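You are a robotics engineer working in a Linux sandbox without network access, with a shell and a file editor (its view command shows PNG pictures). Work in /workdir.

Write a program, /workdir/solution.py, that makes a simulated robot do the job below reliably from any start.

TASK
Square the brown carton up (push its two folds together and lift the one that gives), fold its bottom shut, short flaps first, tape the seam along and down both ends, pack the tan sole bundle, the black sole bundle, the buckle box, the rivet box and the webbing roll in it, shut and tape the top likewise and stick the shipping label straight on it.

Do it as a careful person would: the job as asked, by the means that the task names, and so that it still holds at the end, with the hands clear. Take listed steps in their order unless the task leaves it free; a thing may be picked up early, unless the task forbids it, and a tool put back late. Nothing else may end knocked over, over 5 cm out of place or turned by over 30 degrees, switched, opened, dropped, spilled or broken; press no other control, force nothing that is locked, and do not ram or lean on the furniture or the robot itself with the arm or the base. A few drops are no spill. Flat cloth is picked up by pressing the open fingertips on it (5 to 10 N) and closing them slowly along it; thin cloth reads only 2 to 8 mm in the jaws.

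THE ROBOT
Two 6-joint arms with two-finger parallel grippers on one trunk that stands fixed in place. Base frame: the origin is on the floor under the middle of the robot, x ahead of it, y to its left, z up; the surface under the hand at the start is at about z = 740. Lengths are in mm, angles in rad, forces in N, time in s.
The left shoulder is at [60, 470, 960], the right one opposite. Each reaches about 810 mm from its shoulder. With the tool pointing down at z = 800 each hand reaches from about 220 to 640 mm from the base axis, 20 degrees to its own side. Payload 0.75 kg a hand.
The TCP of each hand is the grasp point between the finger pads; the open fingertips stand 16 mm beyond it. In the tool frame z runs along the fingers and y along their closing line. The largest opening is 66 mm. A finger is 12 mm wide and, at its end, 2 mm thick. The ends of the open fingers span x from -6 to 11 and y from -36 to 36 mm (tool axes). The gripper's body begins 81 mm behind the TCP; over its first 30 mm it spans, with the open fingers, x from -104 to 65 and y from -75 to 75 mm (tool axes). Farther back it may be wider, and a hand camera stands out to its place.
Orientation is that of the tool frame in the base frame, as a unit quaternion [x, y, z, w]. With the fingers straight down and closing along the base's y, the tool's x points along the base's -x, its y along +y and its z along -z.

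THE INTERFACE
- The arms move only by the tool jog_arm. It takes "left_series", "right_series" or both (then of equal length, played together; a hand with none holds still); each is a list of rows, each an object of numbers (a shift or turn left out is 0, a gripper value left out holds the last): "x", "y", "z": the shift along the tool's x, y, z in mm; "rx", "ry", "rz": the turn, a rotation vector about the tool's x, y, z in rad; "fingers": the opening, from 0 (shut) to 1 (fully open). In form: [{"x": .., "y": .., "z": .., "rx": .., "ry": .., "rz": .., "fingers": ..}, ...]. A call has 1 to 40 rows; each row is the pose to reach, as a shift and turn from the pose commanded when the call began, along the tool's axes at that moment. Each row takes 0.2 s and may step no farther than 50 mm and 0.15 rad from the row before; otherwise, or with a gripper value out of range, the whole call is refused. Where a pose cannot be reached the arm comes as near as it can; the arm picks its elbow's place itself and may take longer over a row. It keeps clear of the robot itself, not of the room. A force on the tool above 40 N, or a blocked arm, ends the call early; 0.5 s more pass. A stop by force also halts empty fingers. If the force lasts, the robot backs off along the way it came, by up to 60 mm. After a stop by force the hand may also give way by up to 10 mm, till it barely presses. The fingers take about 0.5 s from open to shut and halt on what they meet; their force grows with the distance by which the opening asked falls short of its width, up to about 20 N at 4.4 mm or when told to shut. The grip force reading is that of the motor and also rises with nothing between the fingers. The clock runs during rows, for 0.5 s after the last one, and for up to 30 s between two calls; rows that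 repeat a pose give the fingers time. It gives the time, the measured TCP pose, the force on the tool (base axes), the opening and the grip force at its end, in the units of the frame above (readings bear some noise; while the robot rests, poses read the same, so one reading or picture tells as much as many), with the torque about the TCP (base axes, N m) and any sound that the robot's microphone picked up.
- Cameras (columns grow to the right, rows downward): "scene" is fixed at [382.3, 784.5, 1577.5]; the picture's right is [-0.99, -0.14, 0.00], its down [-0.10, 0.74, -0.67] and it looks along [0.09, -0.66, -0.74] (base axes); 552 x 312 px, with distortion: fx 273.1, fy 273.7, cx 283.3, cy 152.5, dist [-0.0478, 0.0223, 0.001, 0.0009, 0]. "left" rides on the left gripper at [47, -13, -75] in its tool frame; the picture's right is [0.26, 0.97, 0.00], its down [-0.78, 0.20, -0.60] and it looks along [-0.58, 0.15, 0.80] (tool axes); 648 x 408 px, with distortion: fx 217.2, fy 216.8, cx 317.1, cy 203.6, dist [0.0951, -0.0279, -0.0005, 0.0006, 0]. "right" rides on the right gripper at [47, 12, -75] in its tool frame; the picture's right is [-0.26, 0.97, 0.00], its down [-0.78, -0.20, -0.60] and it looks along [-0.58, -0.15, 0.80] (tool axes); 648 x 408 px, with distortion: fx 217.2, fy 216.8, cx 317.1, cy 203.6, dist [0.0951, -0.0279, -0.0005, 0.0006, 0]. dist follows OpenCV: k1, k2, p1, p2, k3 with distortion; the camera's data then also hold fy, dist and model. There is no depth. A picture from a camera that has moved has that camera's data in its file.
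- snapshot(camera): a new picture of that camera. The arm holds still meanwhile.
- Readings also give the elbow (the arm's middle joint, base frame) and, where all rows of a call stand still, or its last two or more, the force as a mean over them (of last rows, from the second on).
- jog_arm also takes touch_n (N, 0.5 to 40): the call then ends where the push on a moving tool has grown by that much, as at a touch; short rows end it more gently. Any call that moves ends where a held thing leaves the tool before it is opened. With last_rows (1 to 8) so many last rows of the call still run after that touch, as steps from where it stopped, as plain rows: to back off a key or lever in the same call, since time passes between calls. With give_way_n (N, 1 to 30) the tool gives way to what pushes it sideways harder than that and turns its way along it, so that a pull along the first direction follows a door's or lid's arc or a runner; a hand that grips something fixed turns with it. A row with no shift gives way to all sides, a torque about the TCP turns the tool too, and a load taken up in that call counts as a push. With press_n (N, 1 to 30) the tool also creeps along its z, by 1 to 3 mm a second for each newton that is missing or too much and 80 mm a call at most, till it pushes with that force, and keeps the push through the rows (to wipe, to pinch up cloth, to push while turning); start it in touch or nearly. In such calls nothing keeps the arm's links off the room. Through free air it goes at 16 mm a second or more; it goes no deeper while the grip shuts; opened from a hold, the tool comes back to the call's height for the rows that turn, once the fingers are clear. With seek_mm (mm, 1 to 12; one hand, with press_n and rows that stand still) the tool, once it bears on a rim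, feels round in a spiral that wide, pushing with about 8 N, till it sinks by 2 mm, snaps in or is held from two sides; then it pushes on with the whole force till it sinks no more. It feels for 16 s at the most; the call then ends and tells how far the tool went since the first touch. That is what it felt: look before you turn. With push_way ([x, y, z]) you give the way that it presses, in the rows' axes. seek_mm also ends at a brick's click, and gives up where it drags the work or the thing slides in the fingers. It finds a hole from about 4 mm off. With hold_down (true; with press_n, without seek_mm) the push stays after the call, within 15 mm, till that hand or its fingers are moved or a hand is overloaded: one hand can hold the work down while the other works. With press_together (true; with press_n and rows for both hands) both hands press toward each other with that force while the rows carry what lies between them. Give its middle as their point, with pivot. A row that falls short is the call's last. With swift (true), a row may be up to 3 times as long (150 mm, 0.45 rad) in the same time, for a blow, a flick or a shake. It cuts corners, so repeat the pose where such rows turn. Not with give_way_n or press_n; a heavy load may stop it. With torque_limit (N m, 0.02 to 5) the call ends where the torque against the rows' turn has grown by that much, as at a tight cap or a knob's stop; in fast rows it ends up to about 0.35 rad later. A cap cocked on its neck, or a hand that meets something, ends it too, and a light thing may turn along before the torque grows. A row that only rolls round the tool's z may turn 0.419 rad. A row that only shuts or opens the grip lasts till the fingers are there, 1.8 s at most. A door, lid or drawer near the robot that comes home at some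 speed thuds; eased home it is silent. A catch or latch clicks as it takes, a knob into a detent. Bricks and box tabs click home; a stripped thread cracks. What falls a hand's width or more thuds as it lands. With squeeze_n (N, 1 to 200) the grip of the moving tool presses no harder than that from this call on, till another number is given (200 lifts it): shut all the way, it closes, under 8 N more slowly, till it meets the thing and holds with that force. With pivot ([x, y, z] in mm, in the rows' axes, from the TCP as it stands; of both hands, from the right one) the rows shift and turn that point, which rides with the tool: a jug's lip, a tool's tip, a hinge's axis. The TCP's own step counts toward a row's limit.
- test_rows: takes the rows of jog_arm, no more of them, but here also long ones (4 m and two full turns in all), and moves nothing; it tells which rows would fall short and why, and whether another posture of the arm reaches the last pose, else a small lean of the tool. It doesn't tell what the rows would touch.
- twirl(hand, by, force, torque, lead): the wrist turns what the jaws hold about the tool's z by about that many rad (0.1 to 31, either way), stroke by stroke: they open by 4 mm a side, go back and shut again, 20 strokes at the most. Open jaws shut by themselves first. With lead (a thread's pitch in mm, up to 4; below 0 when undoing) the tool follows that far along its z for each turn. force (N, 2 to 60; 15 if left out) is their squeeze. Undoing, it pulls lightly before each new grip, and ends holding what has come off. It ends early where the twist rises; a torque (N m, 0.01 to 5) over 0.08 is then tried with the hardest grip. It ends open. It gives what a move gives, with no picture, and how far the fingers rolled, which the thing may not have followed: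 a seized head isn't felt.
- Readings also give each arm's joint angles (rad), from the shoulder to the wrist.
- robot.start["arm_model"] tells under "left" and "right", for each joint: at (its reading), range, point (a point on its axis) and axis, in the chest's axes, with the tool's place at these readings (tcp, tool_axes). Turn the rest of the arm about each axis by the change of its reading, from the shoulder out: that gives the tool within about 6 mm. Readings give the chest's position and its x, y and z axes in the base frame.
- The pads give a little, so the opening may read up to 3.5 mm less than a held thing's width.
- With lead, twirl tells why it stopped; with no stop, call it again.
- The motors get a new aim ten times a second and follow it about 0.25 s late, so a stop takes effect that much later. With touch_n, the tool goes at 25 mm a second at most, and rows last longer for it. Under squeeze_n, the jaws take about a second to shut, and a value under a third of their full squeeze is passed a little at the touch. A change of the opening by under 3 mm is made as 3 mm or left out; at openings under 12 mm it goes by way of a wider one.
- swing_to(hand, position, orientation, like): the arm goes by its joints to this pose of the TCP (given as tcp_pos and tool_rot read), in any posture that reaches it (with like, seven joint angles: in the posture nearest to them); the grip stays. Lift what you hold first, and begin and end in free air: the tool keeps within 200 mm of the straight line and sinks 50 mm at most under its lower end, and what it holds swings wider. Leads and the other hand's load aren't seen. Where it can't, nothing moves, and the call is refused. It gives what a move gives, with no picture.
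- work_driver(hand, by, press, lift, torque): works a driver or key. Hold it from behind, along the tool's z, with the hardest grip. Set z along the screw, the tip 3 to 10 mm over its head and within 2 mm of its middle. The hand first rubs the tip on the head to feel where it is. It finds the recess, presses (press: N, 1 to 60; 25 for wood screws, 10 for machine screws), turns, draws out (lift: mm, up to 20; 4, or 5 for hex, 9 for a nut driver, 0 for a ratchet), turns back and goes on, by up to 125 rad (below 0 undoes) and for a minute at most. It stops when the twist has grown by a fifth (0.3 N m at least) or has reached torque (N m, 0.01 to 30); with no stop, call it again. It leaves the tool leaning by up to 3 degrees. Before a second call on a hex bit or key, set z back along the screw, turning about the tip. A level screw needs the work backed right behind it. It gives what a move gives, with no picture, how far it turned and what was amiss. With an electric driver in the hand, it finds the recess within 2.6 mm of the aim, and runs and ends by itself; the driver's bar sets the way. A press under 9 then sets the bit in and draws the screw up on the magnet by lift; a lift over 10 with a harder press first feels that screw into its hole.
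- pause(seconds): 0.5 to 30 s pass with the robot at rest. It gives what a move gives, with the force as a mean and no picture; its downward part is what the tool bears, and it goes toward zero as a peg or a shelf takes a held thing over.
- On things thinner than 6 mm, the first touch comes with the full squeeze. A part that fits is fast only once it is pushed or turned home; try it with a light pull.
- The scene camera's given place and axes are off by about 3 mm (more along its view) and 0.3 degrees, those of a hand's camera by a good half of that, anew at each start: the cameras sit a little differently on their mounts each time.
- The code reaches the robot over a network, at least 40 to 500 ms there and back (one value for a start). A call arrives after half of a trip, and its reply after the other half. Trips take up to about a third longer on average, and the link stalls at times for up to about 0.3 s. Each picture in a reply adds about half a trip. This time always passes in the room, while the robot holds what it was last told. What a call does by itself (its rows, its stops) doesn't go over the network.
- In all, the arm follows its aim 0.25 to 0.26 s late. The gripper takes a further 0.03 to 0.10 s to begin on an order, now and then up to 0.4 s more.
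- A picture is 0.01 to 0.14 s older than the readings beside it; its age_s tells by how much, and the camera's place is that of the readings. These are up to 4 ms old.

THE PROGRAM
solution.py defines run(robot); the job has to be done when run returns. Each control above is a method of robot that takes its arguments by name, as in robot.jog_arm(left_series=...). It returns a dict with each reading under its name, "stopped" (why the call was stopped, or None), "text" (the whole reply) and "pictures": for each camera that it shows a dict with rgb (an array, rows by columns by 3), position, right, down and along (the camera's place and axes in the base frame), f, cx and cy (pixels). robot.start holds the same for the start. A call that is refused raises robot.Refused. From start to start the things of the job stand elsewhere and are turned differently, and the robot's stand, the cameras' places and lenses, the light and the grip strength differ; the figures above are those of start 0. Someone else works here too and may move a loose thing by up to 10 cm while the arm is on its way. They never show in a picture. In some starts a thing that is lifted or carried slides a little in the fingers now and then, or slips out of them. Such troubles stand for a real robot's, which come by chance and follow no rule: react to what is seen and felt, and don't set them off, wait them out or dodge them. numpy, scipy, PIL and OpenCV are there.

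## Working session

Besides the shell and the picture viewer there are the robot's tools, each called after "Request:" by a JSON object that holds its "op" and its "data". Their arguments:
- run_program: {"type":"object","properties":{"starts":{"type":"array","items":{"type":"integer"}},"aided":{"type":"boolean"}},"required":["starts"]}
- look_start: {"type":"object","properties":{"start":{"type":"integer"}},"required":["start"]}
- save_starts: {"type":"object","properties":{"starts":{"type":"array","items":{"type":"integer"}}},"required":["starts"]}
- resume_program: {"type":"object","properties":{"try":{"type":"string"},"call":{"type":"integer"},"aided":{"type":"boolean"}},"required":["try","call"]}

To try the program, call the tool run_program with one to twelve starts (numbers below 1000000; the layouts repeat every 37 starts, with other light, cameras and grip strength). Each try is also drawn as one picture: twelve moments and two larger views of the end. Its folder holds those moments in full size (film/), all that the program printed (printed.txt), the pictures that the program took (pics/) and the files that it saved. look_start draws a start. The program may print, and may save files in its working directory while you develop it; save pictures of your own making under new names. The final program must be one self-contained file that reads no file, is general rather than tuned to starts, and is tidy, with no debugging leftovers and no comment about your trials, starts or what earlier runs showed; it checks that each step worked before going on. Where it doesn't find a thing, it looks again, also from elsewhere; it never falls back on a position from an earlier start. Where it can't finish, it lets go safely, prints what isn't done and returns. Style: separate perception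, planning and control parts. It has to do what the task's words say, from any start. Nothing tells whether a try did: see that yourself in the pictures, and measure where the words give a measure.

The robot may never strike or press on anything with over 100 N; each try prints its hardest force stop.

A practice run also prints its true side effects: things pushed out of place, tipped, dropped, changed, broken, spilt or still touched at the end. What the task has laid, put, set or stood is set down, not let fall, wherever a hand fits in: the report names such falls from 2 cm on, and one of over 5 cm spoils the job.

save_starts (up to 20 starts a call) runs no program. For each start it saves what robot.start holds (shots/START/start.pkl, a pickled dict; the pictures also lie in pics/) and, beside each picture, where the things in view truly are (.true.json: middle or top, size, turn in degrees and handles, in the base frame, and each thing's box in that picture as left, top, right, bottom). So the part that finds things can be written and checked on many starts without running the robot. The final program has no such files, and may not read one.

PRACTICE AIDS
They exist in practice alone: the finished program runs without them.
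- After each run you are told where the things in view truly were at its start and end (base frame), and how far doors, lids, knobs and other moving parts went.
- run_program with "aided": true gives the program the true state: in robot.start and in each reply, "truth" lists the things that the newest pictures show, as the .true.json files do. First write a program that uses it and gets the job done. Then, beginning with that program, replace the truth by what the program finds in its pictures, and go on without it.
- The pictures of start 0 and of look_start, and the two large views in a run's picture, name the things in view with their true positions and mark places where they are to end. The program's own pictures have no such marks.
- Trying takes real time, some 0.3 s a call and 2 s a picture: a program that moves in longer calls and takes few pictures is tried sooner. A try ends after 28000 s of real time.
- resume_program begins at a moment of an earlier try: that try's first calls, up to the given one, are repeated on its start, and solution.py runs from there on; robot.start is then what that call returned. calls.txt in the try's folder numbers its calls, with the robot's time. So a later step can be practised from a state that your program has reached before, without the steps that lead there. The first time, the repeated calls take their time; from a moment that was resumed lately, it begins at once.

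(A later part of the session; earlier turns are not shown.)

```bash
cd /workdir; ls; wc -l src/*; cat b.sh
```

```text
an1.py
an2.py
an3.py
an4.py
b.sh
cal1.py
cal2.py
colors.py
design.py
exp.py
lay.py
lib0.py
mock.py
mont.py
pics
plot.py
runs
shots
solution.py
src
start0
t1.py
truthutil.py
v
vlib.py
  179 src/control.py
   67 src/dev.py
   94 src/dev0.py
   34 src/job.py
  170 src/kin.py
  402 src/percept.py
  946 total
#!/bin/bash
# build dev solution: parts + dev + stdin
cd /workdir; cat > exp.py; cat src/kin.py $(ls src/percept.py src/plan.py 2>/dev/null) src/control.py $(ls src/job.py 2>/dev/null) src/dev.py exp.py > solution.py
```

```bash
cd /workdir; cat src/kin.py src/control.py src/job.py src/dev.py
```

```text
import numpy as np
import cv2
from scipy.optimize import least_squares
from scipy.spatial.transform import Rotation

# ======================================================================
# Geometry.  Poses are 4 x 4 matrices in mm; angles are degrees, except joint angles.
# ======================================================================

SIDE = {'left': 1.0, 'right': -1.0}
UPPER_ARM, FOREARM, HAND, ELBOW_OFFSET, REACH = 305.8, 300.0, 199.7, 0.1965, 596.0
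TIP = 16.0
JOINT_RANGE = np.array([[-3.054, 3.054], [-1.815, 1.221], [0.035, 3.106],
                        [-3.054, 3.054], [-1.832, 2.199], [-3.054, 3.054]])


class Trouble(Exception):
    """A step cannot be carried out or did not work."""


def vec(*values):
    return np.array(values, float)


def unit(v):
    return np.asarray(v, float) / np.linalg.norm(v)


def cos(degrees):
    return np.cos(np.radians(degrees))


def sin(degrees):
    return np.sin(np.radians(degrees))


def wrap(angle, period=360.0):
    return (angle + period / 2) % period - period / 2


def shift(x=0.0, y=0.0, z=0.0):
    T = np.eye(4)
    T[:3, 3] = x, y, z
    return T


def spin(axis, degrees):
    T = np.eye(4)
    a, b = (axis + 1) % 3, (axis + 2) % 3
    T[a, a] = T[b, b] = cos(degrees)
    T[b, a] = sin(degrees)
    T[a, b] = -T[b, a]
    return T


def rx(degrees):
    return spin(0, degrees)


def ry(degrees):
    return spin(1, degrees)


def rz(degrees):
    return spin(2, degrees)


def frame(R, p):
    T = np.eye(4)
    T[:3, :3], T[:3, 3] = R, p
    return T


def inv(T):
    return frame(T[:3, :3].T, -T[:3, :3].T @ T[:3, 3])


def place(T, points):
    return np.asarray(points, float) @ T[:3, :3].T + T[:3, 3]


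def nudge(six):
    """The pose for a shift and a rotation vector."""
    return frame(cv2.Rodrigues(np.array(six[3:], float))[0], six[:3])


def as_six(T):
    return np.r_[T[:3, 3], Rotation.from_matrix(T[:3, :3]).as_rotvec()]


def heading(T):
    return float(np.degrees(np.arctan2(T[1, 0], T[0, 0])))


def tool(point, fingers, camera, back=TIP):
    """The tool pose with the fingertips at a point, pointing along `fingers`, camera side towards `camera`."""
    z = unit(fingers)
    x = unit(np.asarray(camera, float) - z * np.dot(camera, z))
    return frame(np.column_stack([x, np.cross(z, x), z]), np.asarray(point, float) - back * z)


def tip_of(T):
    return T[:3, 3] + TIP * T[:3, 2]


def shoulder(side):
    return vec(60.0, 470.0 * SIDE[side], 960.0)


def chain(side, q):
    """Frames of the upper arm, forearm, rolled forearm and tool for six joint angles."""
    s, d = -SIDE[side], np.degrees(q)
    upper = shift(*shoulder(side)) @ rz(s * d[0]) @ ry(d[1] + np.degrees(ELBOW_OFFSET))
    fore = upper @ shift(z=UPPER_ARM) @ ry(d[2] - np.degrees(ELBOW_OFFSET))
    wrist = fore @ shift(z=FOREARM) @ rz(s * d[3])
    return upper, fore, wrist, wrist @ ry(d[4]) @ rz(s * d[5]) @ shift(z=HAND)


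def forward(side, q):
    return chain(side, q)[3]


def inverse(side, T):
    """Both wrist solutions (elbow up) for a tool pose; none when it is out of reach."""
    s = -SIDE[side]
    w = T[:3, 3] - T[:3, 2] * HAND - shoulder(side)
    reach = np.linalg.norm(w)
    if not 120 < reach < REACH:
        return []
    c = (reach ** 2 - UPPER_ARM ** 2 - FOREARM ** 2) / (2 * UPPER_ARM * FOREARM)
    bend = np.arccos(c)
    upper = np.arctan2(np.hypot(w[0], w[1]), w[2]) - np.arctan2(FOREARM * np.sin(bend), UPPER_ARM + FOREARM * c)
    waist = np.arctan2(w[1], w[0])
    M = (rz(np.degrees(waist)) @ ry(np.degrees(upper + bend))).T @ frame(T[:3, :3], 0)
    pitch = np.arccos(np.clip(M[2, 2], -1, 1))
    return [vec(s * waist, upper - ELBOW_OFFSET, bend + ELBOW_OFFSET, s * np.arctan2(k * M[1, 2], k * M[0, 2]),
                k * pitch, s * np.arctan2(k * M[2, 1], -k * M[2, 0])) for k in (1, -1)]


def nearest_posture(side, T, q):
    """The joint angles for a pose that follow on from q without a jump, or None."""
    found = [q + wrap(a - q, 2 * np.pi) for a in inverse(side, T)]
    return min(found, key=lambda a: np.abs(a - q).sum()) if found else None


def joint_margin(q):
    return float(min((q - JOINT_RANGE[:, 0]).min(), (JOINT_RANGE[:, 1] - q).min()))


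def joint_axes(side, q):
    """Axis and a point of each joint, the link frames, for six joint angles."""
    upper, fore, wrist, hand = links = chain(side, q)
    s = -SIDE[side]
    axes = np.array([vec(0, 0, s), upper[:3, 1], upper[:3, 1], s * fore[:3, 2], wrist[:3, 1], s * hand[:3, 2]])
    return axes, np.array([T[:3, 3] for T in (upper, upper, fore, wrist, wrist, wrist)]), links


def gravity_levers(side, q):
    """For each joint, the gravity torque of a unit lever along the upper arm, forearm, tool z and tool x."""
    axes, _, (upper, fore, _, hand) = joint_axes(side, q)
    along = np.array([upper[:3, 2], fore[:3, 2], hand[:3, 2], hand[:3, 0]])
    levers = axes @ np.cross(along, vec(0, 0, -1)).T
    levers[2:, 0] = levers[3:, 1] = 0
    return levers


def between(A, B, share, about=TIP):
    """A pose part of the way from A to B, with the point `about` mm beyond the TCP going straight."""
    A, B = A @ shift(z=about), B @ shift(z=about)
    return A @ nudge(as_six(inv(A) @ B) * share) @ shift(z=-about)


# ======================================================================
# Control: soft arms made to follow poses
# ======================================================================

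FRICTION_BAND = vec(0.005, 0.010, 0.008, 0.003, 0.0023, 0.005)
SAG = np.array([[0, 0, 0, 0], [0.0165, 0.010, 0.0024, 0], [0, 0.0098, 0.0022, 0],
                [0, 0, 0.009, 0], [0, 0, 0.005, 0], [0, 0, 0, 0]])
COMPLIANCE = vec(0.0105, 0.0035, 0.003, 0.022, 0.0125, 0.012)
ROW_TIME, ROW_SHIFT, ROW_TURN = 0.2, 32.0, 0.10


class Arm:
    """One arm: turns wanted tool poses into commands that allow for sag and joint friction."""

    def __init__(self, side, reading):
        self.side = side
        self.offset = np.zeros(6)
        self.bias = np.zeros(6)
        self.way = np.zeros(6)
        self.push = np.zeros(3)
        self.push_at = vec(0, 0, TIP)
        self.weight, self.weight_at = 0.0, np.zeros(3)
        self.read(reading)
        self.rejoin()

    def read(self, reading):
        self.q = np.delete(reading[self.side + '_joint angles'], 2)
        self.force = np.array(reading[self.side + '_wrist_force'])
        self.width = reading[self.side + '_grip_width']

    def sag(self, q):
        """How far the joints yield to gravity, to the load and to the push that the hand is to give."""
        axes, points, links = joint_axes(self.side, q)
        torque = (np.cross(axes, place(links[3], self.push_at) - points) @ self.push
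                  + np.cross(axes, place(links[3], self.weight_at) - points)[:, 2] * self.weight) / 1000
        return (SAG * gravity_levers(self.side, q)).sum(1) - COMPLIANCE * torque

    @property
    def pose(self):
        """Where the tool is believed to be."""
        return forward(self.side, self.q + self.offset)

    @property
    def lag(self):
        """How far the fingertips are from where they were sent."""
        return tip_of(self.pose) - tip_of(self.goal)

    def rejoin(self, commanded_here=False):
        """Take the present place as the goal, as after a stop."""
        self.goal, self.q_goal = self.pose, self.q.copy()
        self.command = forward(self.side, self.q if commanded_here else self.aim(self.q))
        self.push = np.zeros(3)

    def aim(self, q):
        """The joint command that brings the readings to q."""
        return q - self.sag(q) + FRICTION_BAND * self.way + self.bias

    def postures(self, poses):
        """The joint readings to aim for along a list of poses."""
        q, found = self.q_goal + self.offset, []
        for T in poses:
            after = nearest_posture(self.side, T, q)
            if after is None or joint_margin(after) < 0.03 or np.abs(after - q).max() > 0.9:
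                raise Trouble(f'the {self.side} arm cannot reach {np.round(T[:3, 3])}')
            q = after
            found.append(q - self.offset)
        return found

    def rows(self, poses, pushes, fingers):
        start, rows = inv(self.command), []
        for T, q, self.push in zip(poses, self.postures(poses), pushes):
            self.way = np.clip(self.way + (q - self.q_goal) / 0.0015, -1, 1)
            self.goal, self.q_goal = T, q
            self.command = forward(self.side, self.aim(q))
            rows.append(dict(zip(('x', 'y', 'z', 'rx', 'ry', 'rz'), as_six(start @ self.command).tolist())))
            if fingers is not None:
                rows[-1]['fingers'] = float(np.clip(fingers / 66.0, 0, 1))
        return rows

    def correct(self, offset):
        """From now on take the joints to stand this much beyond their readings."""
        self.offset = offset
        self.goal = forward(self.side, self.q_goal + offset)

    def learn(self, gain):
        """Fold the error left after a move through free air into later commands."""
        self.bias += gain * np.clip(self.q_goal - self.q, -0.05, 0.05)


class Rig:
    """Both arms and the cameras."""

    def __init__(self, robot):
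        self.robot = robot
        self.arms = {side: Arm(side, robot.start) for side in SIDE}
        self.eyes = Eyes(self.arms)
        self.reply = robot.start

    def take(self, reply):
        self.reply = reply
        for arm in self.arms.values():
            arm.read(reply)

    def look(self, camera):
        return self.eyes.view(camera, self.robot.snapshot(camera=camera)['pictures'][camera])

    def play(self, tracks, fingers=None, push=None, **options):
        """Run equally long lists of poses, one row each.  Returns why it stopped early, or None.

        `push` gives, for a hand, the force that it is to exert by the last row, or one for each row."""
        fingers = fingers if isinstance(fingers, dict) else dict.fromkeys(tracks, fingers)
        pushes = {}
        for side, track in tracks.items():
            arm = self.arms[side]
            arm.postures(track)
            wanted = np.array((push or {}).get(side, arm.push), float)
            pushes[side] = wanted if wanted.ndim == 2 else np.linspace(arm.push, wanted, len(track) + 1)[1:]
        for first in range(0, len(next(iter(tracks.values()))), 40):
            series = {side + '_series': self.arms[side].rows(track[first:first + 40], pushes[side][first:],
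                                                              fingers.get(side))
                      for side, track in tracks.items()}
            self.take(self.robot.jog_arm(**series, **options))
            stopped = self.reply['stopped'] or ('short of its goal' if 'out of reach' in self.reply['text'] else None)
            if stopped:
                for side in tracks:
                    self.arms[side].rejoin('now the measured one' in self.reply['text'])
                return stopped
        return None

    def move(self, left=None, right=None, speed=160.0, free=False, fingers=None, rows=1, **options):
        """Go through waypoints with one hand or both in step; `free` says that nothing is touched at the end."""
        ways = {side: way if isinstance(way, list) else [way]
                for side, way in (('left', left), ('right', right)) if way is not None}
        count = max(len(way) for way in ways.values())
        ways = {side: [self.arms[side].goal] + way + way[-1:] * (count - len(way)) for side, way in ways.items()}
        step = min(ROW_SHIFT, speed * ROW_TIME)
        turn = min(ROW_TURN, step / 100)
        tracks = {side: [] for side in ways}
        for k in range(count):
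            gaps = [as_six(inv(way[k]) @ way[k + 1]) for way in ways.values()]
            n = max(rows, *(int(np.ceil(max(np.linalg.norm(g[:3]) / step, np.linalg.norm(g[3:]) / turn))) for g in gaps))
            for side, way in ways.items():
                tracks[side] += [between(way[k], way[k + 1], i / n) for i in range(1, n + 1)]
        stopped = self.play(tracks, fingers, **options)
        if free and not stopped:
            for side in ways:
                self.arms[side].learn(0.7)
        return stopped

    def go(self, side, way, **options):
        return self.move(**{side: way}, **options)

    def settle(self, *sides):
        """Work off the remaining error of hands that hang free."""
        for _ in range(3):
            late = [side for side in sides if np.linalg.norm(self.arms[side].lag) > 1.5]
            if not late:
                break
            self.move(**{side: self.arms[side].goal for side in late}, free=True)

    def grip(self, side, width, rows=3, **options):
        self.play({side: [self.arms[side].goal] * rows}, width, **options)
        return self.arms[side].width

    def swing(self, side, T, flipped=False):
        """Go by the joints to a pose in free air, in the chosen wrist posture."""
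        arm, found = self.arms[side], inverse(side, T)
        if not found or joint_margin(found[flipped]) < 0.03:
            raise Trouble(f'the {side} arm cannot reach {np.round(T[:3, 3])}')
        q = found[flipped] - arm.offset
        arm.way = np.sign(q - arm.q)
        aim = q - arm.sag(q) + FRICTION_BAND * arm.way
        command = forward(side, aim)
        self.take(self.robot.swing_to(hand=side, position=command[:3, 3].tolist(), like=np.insert(aim, 2, 0).tolist(),
                                      orientation=Rotation.from_matrix(command[:3, :3]).as_quat().tolist()))
        arm.goal, arm.q_goal, arm.command, arm.bias = T, q, command, np.zeros(6)
        arm.learn(0.7)


def touch_down(rig, sides, depth):
    """Lower the hands until they rest on something; returns the fingertip heights there."""
    start = {s: rig.arms[s].goal for s in sides}
    found, gone = {}, 0.0
    while len(found) < len(sides) and gone < depth:
        gone += 3.0
        rig.move(**{s: shift(z=-gone) @ start[s] for s in sides if s not in found}, speed=20)
        for s in sides:
            if s not in found and rig.arms[s].lag[2] > 3.0:
                found[s] = tip_of(rig.arms[s].pose)[2]
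    return found


SURVEY = [(400, 110, 950, 20, -90, -30), (500, 110, 890, 20, -30, -30), (400, 110, 890, 0, -120, 90),
          (350, 230, 890, 40, 0, 0), (500, 350, 950, 40, -30, 120), (350, 350, 890, 40, -150, 30), (380, 400, 1060, 0, 0, 0)]


def leaning(side, x, y, z, tilt=0.0, towards=0.0, yaw=0.0):
    """A pose of the left hand, or its mirror image for the right one; at yaw 0 the camera is on the robot's side."""
    s = SIDE[side]
    return tool((x, s * y, z), (sin(tilt) * cos(towards), s * sin(tilt) * sin(towards), -cos(tilt)), (-cos(yaw), -s * sin(yaw), 0))


def survey(rig):
    views = [rig.eyes.view(camera, picture) for camera, picture in rig.robot.start['pictures'].items()]
    for left, right in zip((6, 0, 1, 2, 3, 4, 5), (6, 3, 4, 5, 0, 1, 2)):
        rig.move(leaning('left', *SURVEY[left]), leaning('right', *SURVEY[right]), free=True, fingers=66)
        views += [rig.look(camera) for camera in ('left', 'right', 'scene')[:3 if left in (6, 2) else 2]]
    offsets, boards, edge, flat, tally = rig.eyes.calibrate(views)
    for side, arm in rig.arms.items():
        arm.correct(offsets[side])
    return boards, edge, flat, tally


import pickle, os, sys, copy
np.set_printoptions(precision=1, suppress=True, linewidth=200)
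RESUME = None
class Spy:
    """dev proxy: counts calls, logs replies and state"""
    def __init__(s, robot):
        s.r = robot; s.Refused = robot.Refused; s.start = robot.start; s.n = 0; s.truth = {}; s.log = []; s.rig = None; s.now={}
        s.see(robot.start, 'start', {})
    def see(s, r, name, kw):
        s.now = {t['name']: t for t in r.get('truth', [])}
        s.truth.update(s.now)
        pics = r.get('pictures', {})
        for c, p in pics.items():
            if not MOCK: cv2.imwrite(f'p{s.n:03d}_{c}.png', np.ascontiguousarray(p['rgb'][:, :, ::-1]))
        e = {k: v for k, v in r.items() if k != 'pictures'}
        e['cams'] = {c: {k: v for k, v in p.items() if k != 'rgb'} for c, p in pics.items()}
        s.log.append(dict(n=s.n, name=name, reply=e, eyes=copy.deepcopy({k: v for k, v in s.rig.eyes.__dict__.items() if k != 'arms'}) if s.rig else None, arms=copy.deepcopy({h: a.__dict__ for h, a in s.rig.arms.items()}) if s.rig else None))
        extra = [l for l in r.get('text', '').split('\n') if not l.startswith(('t:', 'left_', 'right_', 'chest', 'left joints', 'right joints', 'taken'))]
        extra=[l for l in extra if l and not (l.startswith('stops so far') and not r['stopped'])]
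        if extra and name != 'start': print(f'   !!{s.n}', ' / '.join(extra)[:230])
    def __getattr__(s, name):
        def call(**kw):
            r = getattr(s.r, name)(**kw); s.n += 1; s.see(r, name, kw); return r
        return call
def show(*sides, tag=''):
    out = f'{spy.n:3d} {tag}'
    for h in sides:
        a = g.arms[h]
        out += f' {h[0]} tip{tip_of(a.pose).round().astype(int)} lag{a.lag.round().astype(int)} F{a.force.round().astype(int)} w{a.width:.0f}'
    print(out)
def box(tag=''):
    T = spy.now
    print(f'{spy.n:3d} {tag} box:', ' '.join(f"{''.join(w[0] for w in n.split()[2:])}={t['now']:.0f}" for n, t in sorted(T.items()) if 'now' in t),
          (T['brown carton inside']['top'], T['brown carton inside']['yaw']) if 'brown carton inside' in T else '')
def ang():
    for n, t in spy.now.items():
        if n.endswith(('left wall', 'right wall')): return t['now']
        if n.endswith('back wall'): return 180 - t['now']
    return -1
def mark(name, **extra):
    state = dict(n=spy.n, rig={k: v for k, v in g.__dict__.items() if k != 'robot'}, truth=spy.truth, extra=extra)
    state['rig'] = dict(state['rig'], arms={h: a.__dict__ for h, a in g.arms.items()}, reply=None, eyes={k: v for k, v in g.eyes.__dict__.items() if k != 'arms'})
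    pickle.dump(state, open(f'mark_{name}.pkl', 'wb')); print(f'== mark {name} at call {spy.n}')
MOCK = False
def run(robot):
    global g, spy, L, R, S
    spy = Spy(robot); g = Rig(spy); spy.rig = g; S = {}
    if RESUME:
        state = pickle.load(open(f'/workdir/runs/{RESUME[0]}/mark_{RESUME[1]}.pkl', 'rb'))
        for h, d in state['rig'].pop('arms').items(): g.arms[h].__dict__.update(d)
        g.eyes.__dict__.update(state['rig'].pop('eyes'))
        state['rig'].pop('reply'); g.__dict__.update(state['rig'])
        spy.n = state['n']; spy.truth = dict(state['truth'], **spy.truth); S = state['extra']
        if MOCK: robot.adopt(g)
    L, R = g.arms['left'], g.arms['right']
    try: main()
    except Trouble as e:
        import traceback; print('TROUBLE', e, [f.lineno for f in traceback.extract_tb(sys.exc_info()[2]) if f.name == 'main'], traceback.extract_tb(sys.exc_info()[2])[1].line)
    finally: pickle.dump(spy.log, open('log.pkl', 'wb'))

def ang():
    for n, t in spy.now.items():
        if n.endswith(('left wall', 'right wall')): return t['now']
        if n.endswith('back wall'): return 180 - t['now']
    return -1
```

```bash
cd /workdir; cat src/percept.py
```

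```text
# ======================================================================
# Perception: box models fitted to outlines in the pictures
# ======================================================================

TABLE_Z = 740.0
TABLE_COLOUR = vec(134, 172, 139)
CELL = 5.0
GRID = np.dstack(np.meshgrid(np.arange(100, 900, CELL), np.arange(-760, 760, CELL), indexing='ij'))
WORK_AREA = (np.abs(GRID[..., 0] - 490) < 240) & (np.abs(GRID[..., 1]) < 620)
CUBE = np.array([[x, y, z] for x in (0, 1) for y in (0, 1) for z in (0, 1)], float)
CUBE_EDGES = [(a, b) for a in range(8) for b in range(a) if np.abs(CUBE[a] - CUBE[b]).sum() == 1]


def block(T, low, high):
    """The eight corners of a box that spans from low to high in the frame T."""
    return place(T, np.asarray(low) + CUBE * (np.asarray(high) - np.asarray(low)))


def ramp(value, low, high):
    return np.clip((value - low) / (high - low), 0, 1)


def finger_solids(T, width):
    """The two fingers of a gripper at the tool pose T."""
    solids = []
    for sign in (1, -1):
        section = [(-6, 11, 0, 2, TIP), (-16, 22, 0, 24, -42), (-16, 30, 0, 28, -62), (-16, 30, 0, 28, -72)]
        solids.append(place(T, [(x, sign * (width / 2 + y), z)
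                                for x0, x1, y0, y1, z in section for x in (x0, x1) for y in (y0, y1)]))
    return solids


def hand_solids(T, width):
    """Fingers, rail, both cameras and motor housing."""
    return finger_solids(T, width) + [block(T, (-25, -76, -112), (25, 76, -80)), block(T, (25, -35, -125), (66, 35, -72)),
                                      block(T, (-105, -30, -152), (-25, 30, -92)), block(T, (-32, -38, -205), (32, 38, -112))]


def limb_solids(side, q):
    upper, fore, wrist, _ = chain(side, q)
    return [block(upper, (-75, -50, -60), (45, 50, UPPER_ARM + 35)), block(fore, (-32, -48, -35), (32, 48, FOREARM + 30)),
            block(shift(*shoulder(side)), (-100, -100, -130), (100, 100, 0))]


class View:
    """A picture, its camera, and how strongly each pixel shows each colour."""

    def __init__(self, picture, balance=None):
        self.pose = frame(np.column_stack([picture[k] for k in ('right', 'down', 'along')]), picture['position'])
        self.lens = np.array([[picture['f'], 0, picture['cx']], [0, picture['fy'], picture['cy']], [0, 0, 1]])
        self.dist = np.array(picture['dist'], float)
        self.rgb = picture['rgb'].astype(np.float32)
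        self.shape = self.rgb.shape[:2]
        self.hidden = np.zeros(self.shape, np.uint8)
        self.balance = self.table_balance() if balance is None else balance
        self.rgb *= self.balance.astype(np.float32)
        soft = np.log(cv2.GaussianBlur(self.rgb, (0, 0), 0.7) + 6)
        self.r, self.b, self.light = soft[..., 0] - soft[..., 1], soft[..., 2] - soft[..., 1], soft[..., 1]
        self.maps = {}

    def table_balance(self):
        """Channel gains that give the green table top its usual colour."""
        colours = self.from_above(self.rgb)[0][WORK_AREA]
        red, green, blue = colours.T
        table = (green > 1.1 * red) & (green > 1.08 * blue) & (green < 1.5 * red) & (green > 60)
        return TABLE_COLOUR / np.median(colours[table], axis=0) if table.sum() > 200 else np.ones(3)

    def colour(self, name):
        if name not in self.maps:
            self.maps[name] = COLOURS[name](self.r, self.b, self.light).astype(np.float32)
        return self.maps[name]

    def project(self, points, pose=None):
        """Pixels of points, and which of them lie within the lens's field."""
        local = place(inv(self.pose if pose is None else pose), points)
        x, y = (local[:, :2] / np.maximum(local[:, 2:], 1.0)).T
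        radius = np.hypot(x, y)
        ahead = (local[:, 2] > 5) & (radius < 1.85)
        r2 = np.minimum(radius, 1.85) ** 2
        k1, k2, p1, p2, k3 = self.dist
        gain = 1 + r2 * (k1 + r2 * (k2 + r2 * k3))
        u = x * gain + ahead * (2 * p1 * x * y + p2 * (r2 + 2 * x * x))
        v = y * gain + ahead * (p1 * (r2 + 2 * y * y) + 2 * p2 * x * y)
        return np.column_stack([u, v]) * self.lens.diagonal()[:2] + self.lens[:2, 2], ahead

    def rays(self, pixels):
        flat = cv2.undistortPointsIter(np.array(pixels, float).reshape(-1, 1, 2), self.lens, self.dist, None, None,
                                       (cv2.TERM_CRITERIA_COUNT, 25, 0))[:, 0]
        return np.column_stack([flat, np.ones(len(flat))]) @ self.pose[:3, :3].T

    def at_height(self, pixels, z):
        rays = self.rays(pixels)
        return self.pose[:3, 3] + rays * ((z - self.pose[2, 3]) / np.minimum(rays[:, 2], -1e-3))[:, None]

    def sample(self, image, pixels, outside=0):
        """Interpolated image values at a two-dimensional array of pixels."""
        pixels = np.clip(pixels, -50, 2000).astype(np.float32)
        return cv2.remap(image, pixels[..., 0], pixels[..., 1], cv2.INTER_LINEAR, borderValue=outside)

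    def from_above(self, image, z=TABLE_Z, grid=GRID):
        """An image resampled on a level grid, and where that grid is seen."""
        pixels, ahead = self.project(np.dstack([grid, np.full(grid.shape[:2], z)]).reshape(-1, 3))
        pixels = np.where(ahead[:, None], pixels, -50).reshape(grid.shape)
        return self.sample(image, pixels), self.sample(self.hidden, pixels, 1) == 0

    def paint(self, image, solid, value):
        """Fill the outline of a convex solid."""
        pairs = CUBE_EDGES if len(solid) == 8 else [(a, b) for a in range(len(solid)) for b in range(a)]
        a, b = solid[np.array(pairs).T]
        points = (a + (b - a) * np.linspace(0, 1, 7)[:, None, None]).reshape(-1, 3)
        points = points[place(inv(self.pose), points)[:, 2] > 5]
        if len(points) > 2:
            pixels = np.clip(self.project(points)[0], -3000, 3000)
            cv2.fillConvexPoly(image, cv2.convexHull(np.round(pixels * 8).astype(np.int32)), value, shift=3)

    def hide(self, solids, margin=3):
        mask = np.zeros(self.shape, np.uint8)
        for solid in solids:
            self.paint(mask, solid, 1)
        self.hidden |= cv2.dilate(mask, np.ones((2 * margin + 1,) * 2, np.uint8))

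    def outline(self, solids, spacing=7.0):
        """Points on the joint outline of some boxes, as weights of their corners, with outward normals."""
        corners = np.concatenate(solids)
        ends = np.array([(8 * k + a, 8 * k + b) for k in range(len(solids)) for a, b in CUBE_EDGES])
        pixels = np.clip(self.project(corners)[0], -200, 900)
        counts = np.clip(np.linalg.norm(pixels[ends[:, 0]] - pixels[ends[:, 1]], axis=1) // spacing, 0, 40).astype(int)
        pairs = np.repeat(ends, counts, axis=0)
        if not len(pairs):
            return pairs, np.zeros(0), np.zeros((0, 2))
        share = np.concatenate([(np.arange(n) + 0.5) / n for n in counts if n])
        (here, ahead), (on, _) = (self.project(along_edges(corners, pairs, share + d)) for d in (0, 0.002))
        normal = (on - here)[:, ::-1] * [1, -1]
        normal /= np.linalg.norm(normal, axis=1, keepdims=True) + 1e-9
        covered = np.zeros(self.shape, np.uint8)
        for solid in solids:
            self.paint(covered, solid, 255)
        sides = self.sample(covered, here[:, None] + normal[:, None] * vec(-2, 2)[:, None]).astype(float)
        normal *= np.sign(sides[:, 0] - sides[:, 1])[:, None]
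        keep = (ahead & (np.abs(sides[:, 0] - sides[:, 1]) > 200)
                & (self.sample(self.hidden, here[:, None], 1)[:, 0] == 0))
        outermost = keep.copy()
        for k in np.flatnonzero(keep):
            gap = (here[keep] - here[k])
            outward = gap @ normal[k]
            beside = np.abs(gap @ (normal[k, ::-1] * [1, -1])) < spacing
            outermost[k] = not np.any(beside & (outward > 0.05) & (outward < 4) & (normal[keep] @ normal[k] > 0.99)
                                      & np.any(pairs[keep] != pairs[k], axis=1))
        return pairs[outermost], share[outermost], normal[outermost]

    def find_steps(self, colour, pixels, normal, reach):
        """Where the colour ends along each normal, and whether that step is clear."""
        side = max(3, min(int(reach) // 2, 8))
        steps = np.arange(-reach - side, reach + side + 1)
        line = pixels[:, None] + normal[:, None] * steps[:, None]
        seen = self.sample(self.hidden, line, 1) == 0
        level = np.cumsum(np.pad((self.sample(self.colour(colour), line) - 0.5) * seen, ((0, 0), (1, 0))), axis=1)
        cut = np.arange(side, len(steps) - side + 1)
        contrast = (2 * level[:, cut] - level[:, cut - side] - level[:, cut + side]) / side
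        best = (contrast - 0.25 * ((steps[cut] - 0.5) / reach) ** 2).argmax(axis=1)
        rough = pixels + normal * (steps[cut][best] - 0.5)[:, None]
        strip = self.sample(self.rgb, rough[:, None] + normal[:, None] * np.arange(-3, 3.1, 0.5)[:, None])
        inner, outer = strip[:, :2].mean(axis=1), strip[:, -2:].mean(axis=1)
        step = inner - outer
        mix = np.einsum('nkc,nc->nk', strip[:, 2:-2] - outer[:, None], step) / ((step ** 2).sum(axis=1)[:, None] + 1)
        fine = np.clip((np.clip(mix, -0.2, 1.2) - 0.5).sum(axis=1) * 0.5, -1.5, 1.5)
        return rough + normal * fine[:, None], contrast[np.arange(len(best)), best] > 0.6


COLOURS = {
    'card': lambda r, b, light: ramp(r - b, 0.16, 0.3) * ramp(r, -0.06, 0.03) * ramp(r, 0.55, 0.42),
    'board': lambda r, b, light: 1 - ramp(np.minimum(-r, -b), 0.04, 0.13),
    'table': lambda r, b, light: ramp(np.minimum(-r, -b), 0.04, 0.13),
}


def along_edges(corners, pairs, share):
    return corners[pairs[:, 0]] + (corners[pairs[:, 1]] - corners[pairs[:, 0]]) * share[:, None]


def fit(views, model, guess, spread, reaches, cameras=None):
    """Adjust parameters until the model's outlines lie on the colour steps in the views.

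    `model(p)` lists (colour, boxes); `cameras(p)`, if given, lists the views' poses.  Returns the
    parameters and, for each view and part, how many outline points were looked at and how many agree."""
    guess = np.array(guess, float)
    p = guess.copy()
    for reach in reaches:
        parts, marks = model(p), []
        for v, view in enumerate(views):
            view.pose = cameras(p)[v] if cameras else view.pose
            for k, (colour, solids) in enumerate(parts):
                pairs, share, normal = view.outline(solids)
                if len(pairs):
                    pixels = view.project(along_edges(np.concatenate(solids), pairs, share))[0]
                    found, clear = view.find_steps(colour, pixels, normal, reach)
                    marks.append((v, k, len(pairs), pairs[clear], share[clear], normal[clear], found[clear]))

        def misses(p):
            corners = [np.concatenate(solids) for _, solids in model(p)]
            poses = cameras(p) if cameras else [None] * len(views)
            return [((views[v].project(along_edges(corners[k], pairs, share), poses[v])[0] - found) * normal).sum(axis=1)
                    for v, k, _, pairs, share, normal, found in marks] + [np.zeros(0)]

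        for _ in range(2):
            miss = np.concatenate(misses(p))
            slopes = np.column_stack([(np.concatenate(misses(p + d)) - miss) * 100 for d in np.diag(spread) / 100])
            move, scale = np.zeros(len(p)), max(0.7, reach / 6)
            for _ in range(8):
                weight = 0.2 / (1 + ((miss + slopes @ move) / scale) ** 2) ** 2 / scale ** 2
                move = -np.linalg.solve(slopes.T @ (slopes * weight[:, None]) + np.eye(len(p)),
                                        slopes.T @ (weight * miss) + (p - guess) / spread)
            p = p + move * spread
    tally = np.zeros((len(views), len(parts), 2))
    for (v, k, count, *_), miss in zip(marks, misses(p)):
        tally[v, k] = count, (np.abs(miss) < 1.5).sum()
    for v, view in enumerate(views):
        view.pose = cameras(p)[v] if cameras else view.pose
    return p, tally


# The carton's frame: origin under the middle of its front wall's outside; x from the bottom to the top
# opening, y along that wall towards the fold it shares with the left wall, z into the tube.
CARD, LENGTH, WIDTH, HEIGHT, FLAP = 3.5, 220.0, 160.0, 101.0, 80.0


def carton_plates(shear, flaps=None):
    """Walls and flaps by name; shear is 90 for a square tube, a flap's angle is 90 when it is shut."""
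    side = vec(0, -WIDTH * cos(shear), WIDTH * sin(shear))
    walls = {'front': (shift(y=-LENGTH / 2, z=CARD), LENGTH),
             'left': (shift(y=LENGTH / 2, z=CARD) @ rx(180 - shear), WIDTH),
             'back': (shift(*(side + vec(0, LENGTH / 2, CARD))) @ rx(180), LENGTH),
             'right': (shift(*(side + vec(0, -LENGTH / 2, CARD))) @ rx(-shear), WIDTH)}
    plates = {}
    for name, (T, span) in walls.items():
        half = HEIGHT / 2 - (CARD if span == WIDTH else 0)
        plates[name] = block(T, (-half, 0, -CARD), (half, span, 0))
        for end, sign in (('bottom', -1), ('top', 1)):
            hinge = T @ shift(x=sign * half) @ ry(-sign * (flaps or {}).get((end, name), 0.0))
            plates[end, name] = block(hinge, (0, 2, -CARD), (sign * FLAP, span - 2, 0))
    return plates


def level(x, y, yaw, z=TABLE_Z):
    return shift(x, y, z) @ rz(yaw)


def evidence(views, colour, z=TABLE_Z, grid=GRID):
    """On a level grid: towards 1 where the views show the colour, towards -1 where not, 0 where unseen."""
    votes, count = np.zeros(grid.shape[:2]), np.zeros(grid.shape[:2])
    for view in views:
        value, seen = view.from_above(view.colour(colour), z, grid)
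        votes += (2 * value - 1) * seen
        count += seen
    return (votes / (count + 0.3)).astype(np.float32)


def within(middle, size, grid=GRID):
    """The grid cells inside a rectangle."""
    local = (grid - middle[:2]) @ rz(middle[2])[:2, :2]
    return np.all(np.abs(local) < np.asarray(size) / 2, axis=-1)


def best_rectangle(votes, size, allowed=True, rim=20.0, yaws=range(-90, 90, 4), grid=GRID):
    """The place (x, y, yaw) where a rectangle is best filled and its rim is not, and a score up to 1."""
    cell = grid[1, 0, 0] - grid[0, 0, 0]
    half = np.array(size) / 2
    span = np.ceil((np.linalg.norm(half) + rim) / cell)
    x, y = np.mgrid[-span:span + 1, -span:span + 1] * cell
    best = (-1.0, None)
    for yaw in yaws:
        beyond = np.maximum(np.abs(x * cos(yaw) + y * sin(yaw)) - half[0], np.abs(y * cos(yaw) - x * sin(yaw)) - half[1])
        inside, outside = beyond < 0, (beyond >= 0) & (beyond < rim)
        kernel = (inside / inside.sum() - outside / outside.sum()).astype(np.float32) / 2
        score = np.where(allowed, cv2.filter2D(votes, -1, kernel, borderType=cv2.BORDER_CONSTANT), -1)
        at = np.unravel_index(score.argmax(), score.shape)
        best = max(best, (float(score[at]), np.r_[grid[at], yaw]), key=lambda found: found[0])
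    return best[1], best[0]


FLAT = carton_plates(2.0)
FLAT_SIZE = (HEIGHT + 2 * FLAP, LENGTH + WIDTH)
BOARD_SIZES = {'right': (300.0, 240.0), 'left': (340.0, 280.0)}


def flat_solids(middle):
    return [place(level(*middle) @ shift(y=WIDTH / 2), plate) for plate in FLAT.values()]


def board_solid(side, middle):
    half = np.array(BOARD_SIZES[side]) / 2
    return block(level(*middle), (*-half, 0), (*half, 9))


def slot_depth(views, middle):
    """How dark the slots between the upper flaps are, if the flat carton lies this way round."""
    depths = []
    for sign in (1, -1):
        x, y = np.meshgrid(sign * np.arange(62, 120, 4.0), np.arange(16, 45, 1.0), indexing='ij')
        grid = place(level(*middle), np.dstack([x, y, 0 * x]))[..., :2]
        for view in views:
            light, seen = view.from_above(view.light, TABLE_Z + 12, grid)
            if seen.all():
                profile = light.mean(axis=0)
                depths.append(np.median(profile) - profile[8:-8].min())
    return np.mean(depths) if depths else 0.0


def right_way_round(views, middle):
    """The flat carton's middle and yaw, with the bottom flaps towards its -x."""
    x, y, yaw = middle
    return max((vec(x, y, wrap(yaw + turn)) for turn in (0, 180)), key=lambda way: slot_depth(views, way))


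class Eyes:
    """Makes views out of pictures, allowing for the joints' and the cameras' errors."""

    JOINT_SPREAD = vec(0.35, 0.3, 0.35, 0.9, 1.3, 4.0)
    MOUNT_SPREAD = vec(1.6, 1.6, 1.6, 0.2, 0.2, 0.2)
    SCENE_SPREAD = vec(3.0, 3.0, 5.0, 0.35, 0.35, 0.35)

    def __init__(self, arms):
        self.arms = arms
        self.mounts = {camera: np.zeros(6) for camera in ('left', 'right', 'scene')}
        self.balances = {}

    def view(self, camera, picture):
        view = View(picture, self.balances.get(camera))
        view.camera, view.read_pose = camera, view.pose
        view.joints = {side: arm.q.copy() for side, arm in self.arms.items()}
        for side, arm in self.arms.items():
            if side == camera:
                view.hide(finger_solids(forward(side, arm.q), arm.width))
        view.pose = self.true_pose(view, {side: arm.offset for side, arm in self.arms.items()}, self.mounts)
        for side, arm in self.arms.items():
            if side != camera:
                view.hide(hand_solids(arm.pose, arm.width) + limb_solids(side, arm.q))
        return view

    @staticmethod
    def true_pose(view, offsets, mounts):
        mount = mounts[view.camera]
        pose = view.read_pose @ nudge(np.r_[mount[:3], np.radians(mount[3:])])
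        if view.camera in SIDE:
            q = view.joints[view.camera]
            pose = forward(view.camera, q + offsets[view.camera]) @ inv(forward(view.camera, q)) @ pose
        return pose

    def wrist_rolls(self, views):
        """The roll error of each wrist that makes all views agree best about where the table shows."""
        offsets = {side: np.zeros(6) for side in SIDE}

        def votes(view):
            view.pose = self.true_pose(view, offsets, self.mounts)
            return evidence([view], 'table')[WORK_AREA]

        fixed = 2 * sum(votes(view) for view in views if view.camera == 'scene')
        for side in SIDE:
            def agreement(roll):
                offsets[side][5] = np.radians(roll)
                own = [votes(view) for view in views if view.camera == side]
                return np.sum((fixed + sum(own)) ** 2 - sum(v ** 2 for v in own))
            agreement(max(np.arange(-12, 12.1, 1.5), key=agreement))
        return offsets

    def calibrate(self, views):
        """Find the boards, the table's edge and the flat carton, and from them the errors of joints and cameras."""
        rolls = self.wrist_rolls(views)
        card, table = evidence(views, 'card', TABLE_Z + 10), evidence(views, 'table')
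        middle, score = best_rectangle(card, FLAT_SIZE, WORK_AREA)
        if score < 0.45:
            raise Trouble('the flat carton is not to be seen')
        table[within(middle, np.add(FLAT_SIZE, 16))] = 1
        boards = [best_rectangle(-table, size, WORK_AREA & (SIDE[side] * (GRID[..., 1] - middle[1]) > 150))[0]
                  for side, size in BOARD_SIZES.items()]
        rise = np.convolve(table[:, np.abs(GRID[0, :, 1]) < 550].mean(axis=1), vec(1, 1, 1, -1, -1, -1), 'same')
        edge = GRID[5 + rise[5:60].argmax(), 0, 0]
        middle = right_way_round(views, middle)

        def errors(p):
            return ({'left': np.radians(p[11:17]), 'right': np.radians(p[17:23])},
                    {'left': p[23:29], 'right': p[29:35], 'scene': p[35:41]})

        def model(p):
            return [('board', flat_solids(p[:3])), ('board', [board_solid('right', p[3:6])]),
                    ('board', [board_solid('left', p[6:9])]),
                    ('table', [block(level(p[9], 0, p[10]), (0, -500, -0.1), (12, 500, 0))])]

        guess = np.r_[middle, *boards, edge, 0, np.degrees(np.r_[rolls['left'], rolls['right']]), np.zeros(18)]
        spread = np.r_[[20, 20, 6] * 3, 20, 3, self.JOINT_SPREAD, self.JOINT_SPREAD,
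                       self.MOUNT_SPREAD, self.MOUNT_SPREAD, self.SCENE_SPREAD]
        p, tally = fit(views, model, guess, spread, (20, 14, 8, 4, 3), lambda p: [self.true_pose(v, *errors(p)) for v in views])
        for side in SIDE:
            looked, agreed = tally[[view.camera == side for view in views], :3].sum(axis=(0, 1))
            if agreed < max(120, 0.5 * looked):
                raise Trouble(f'the {side} camera does not agree with the other ones')
        offsets, self.mounts = errors(p)
        for camera in self.mounts:
            self.balances[camera] = np.median([view.balance for view in views if view.camera == camera], axis=0)
        return offsets, {'right': p[3:6], 'left': p[6:9]}, level(p[9], 0, p[10]), right_way_round(views, p[:3]), tally
```

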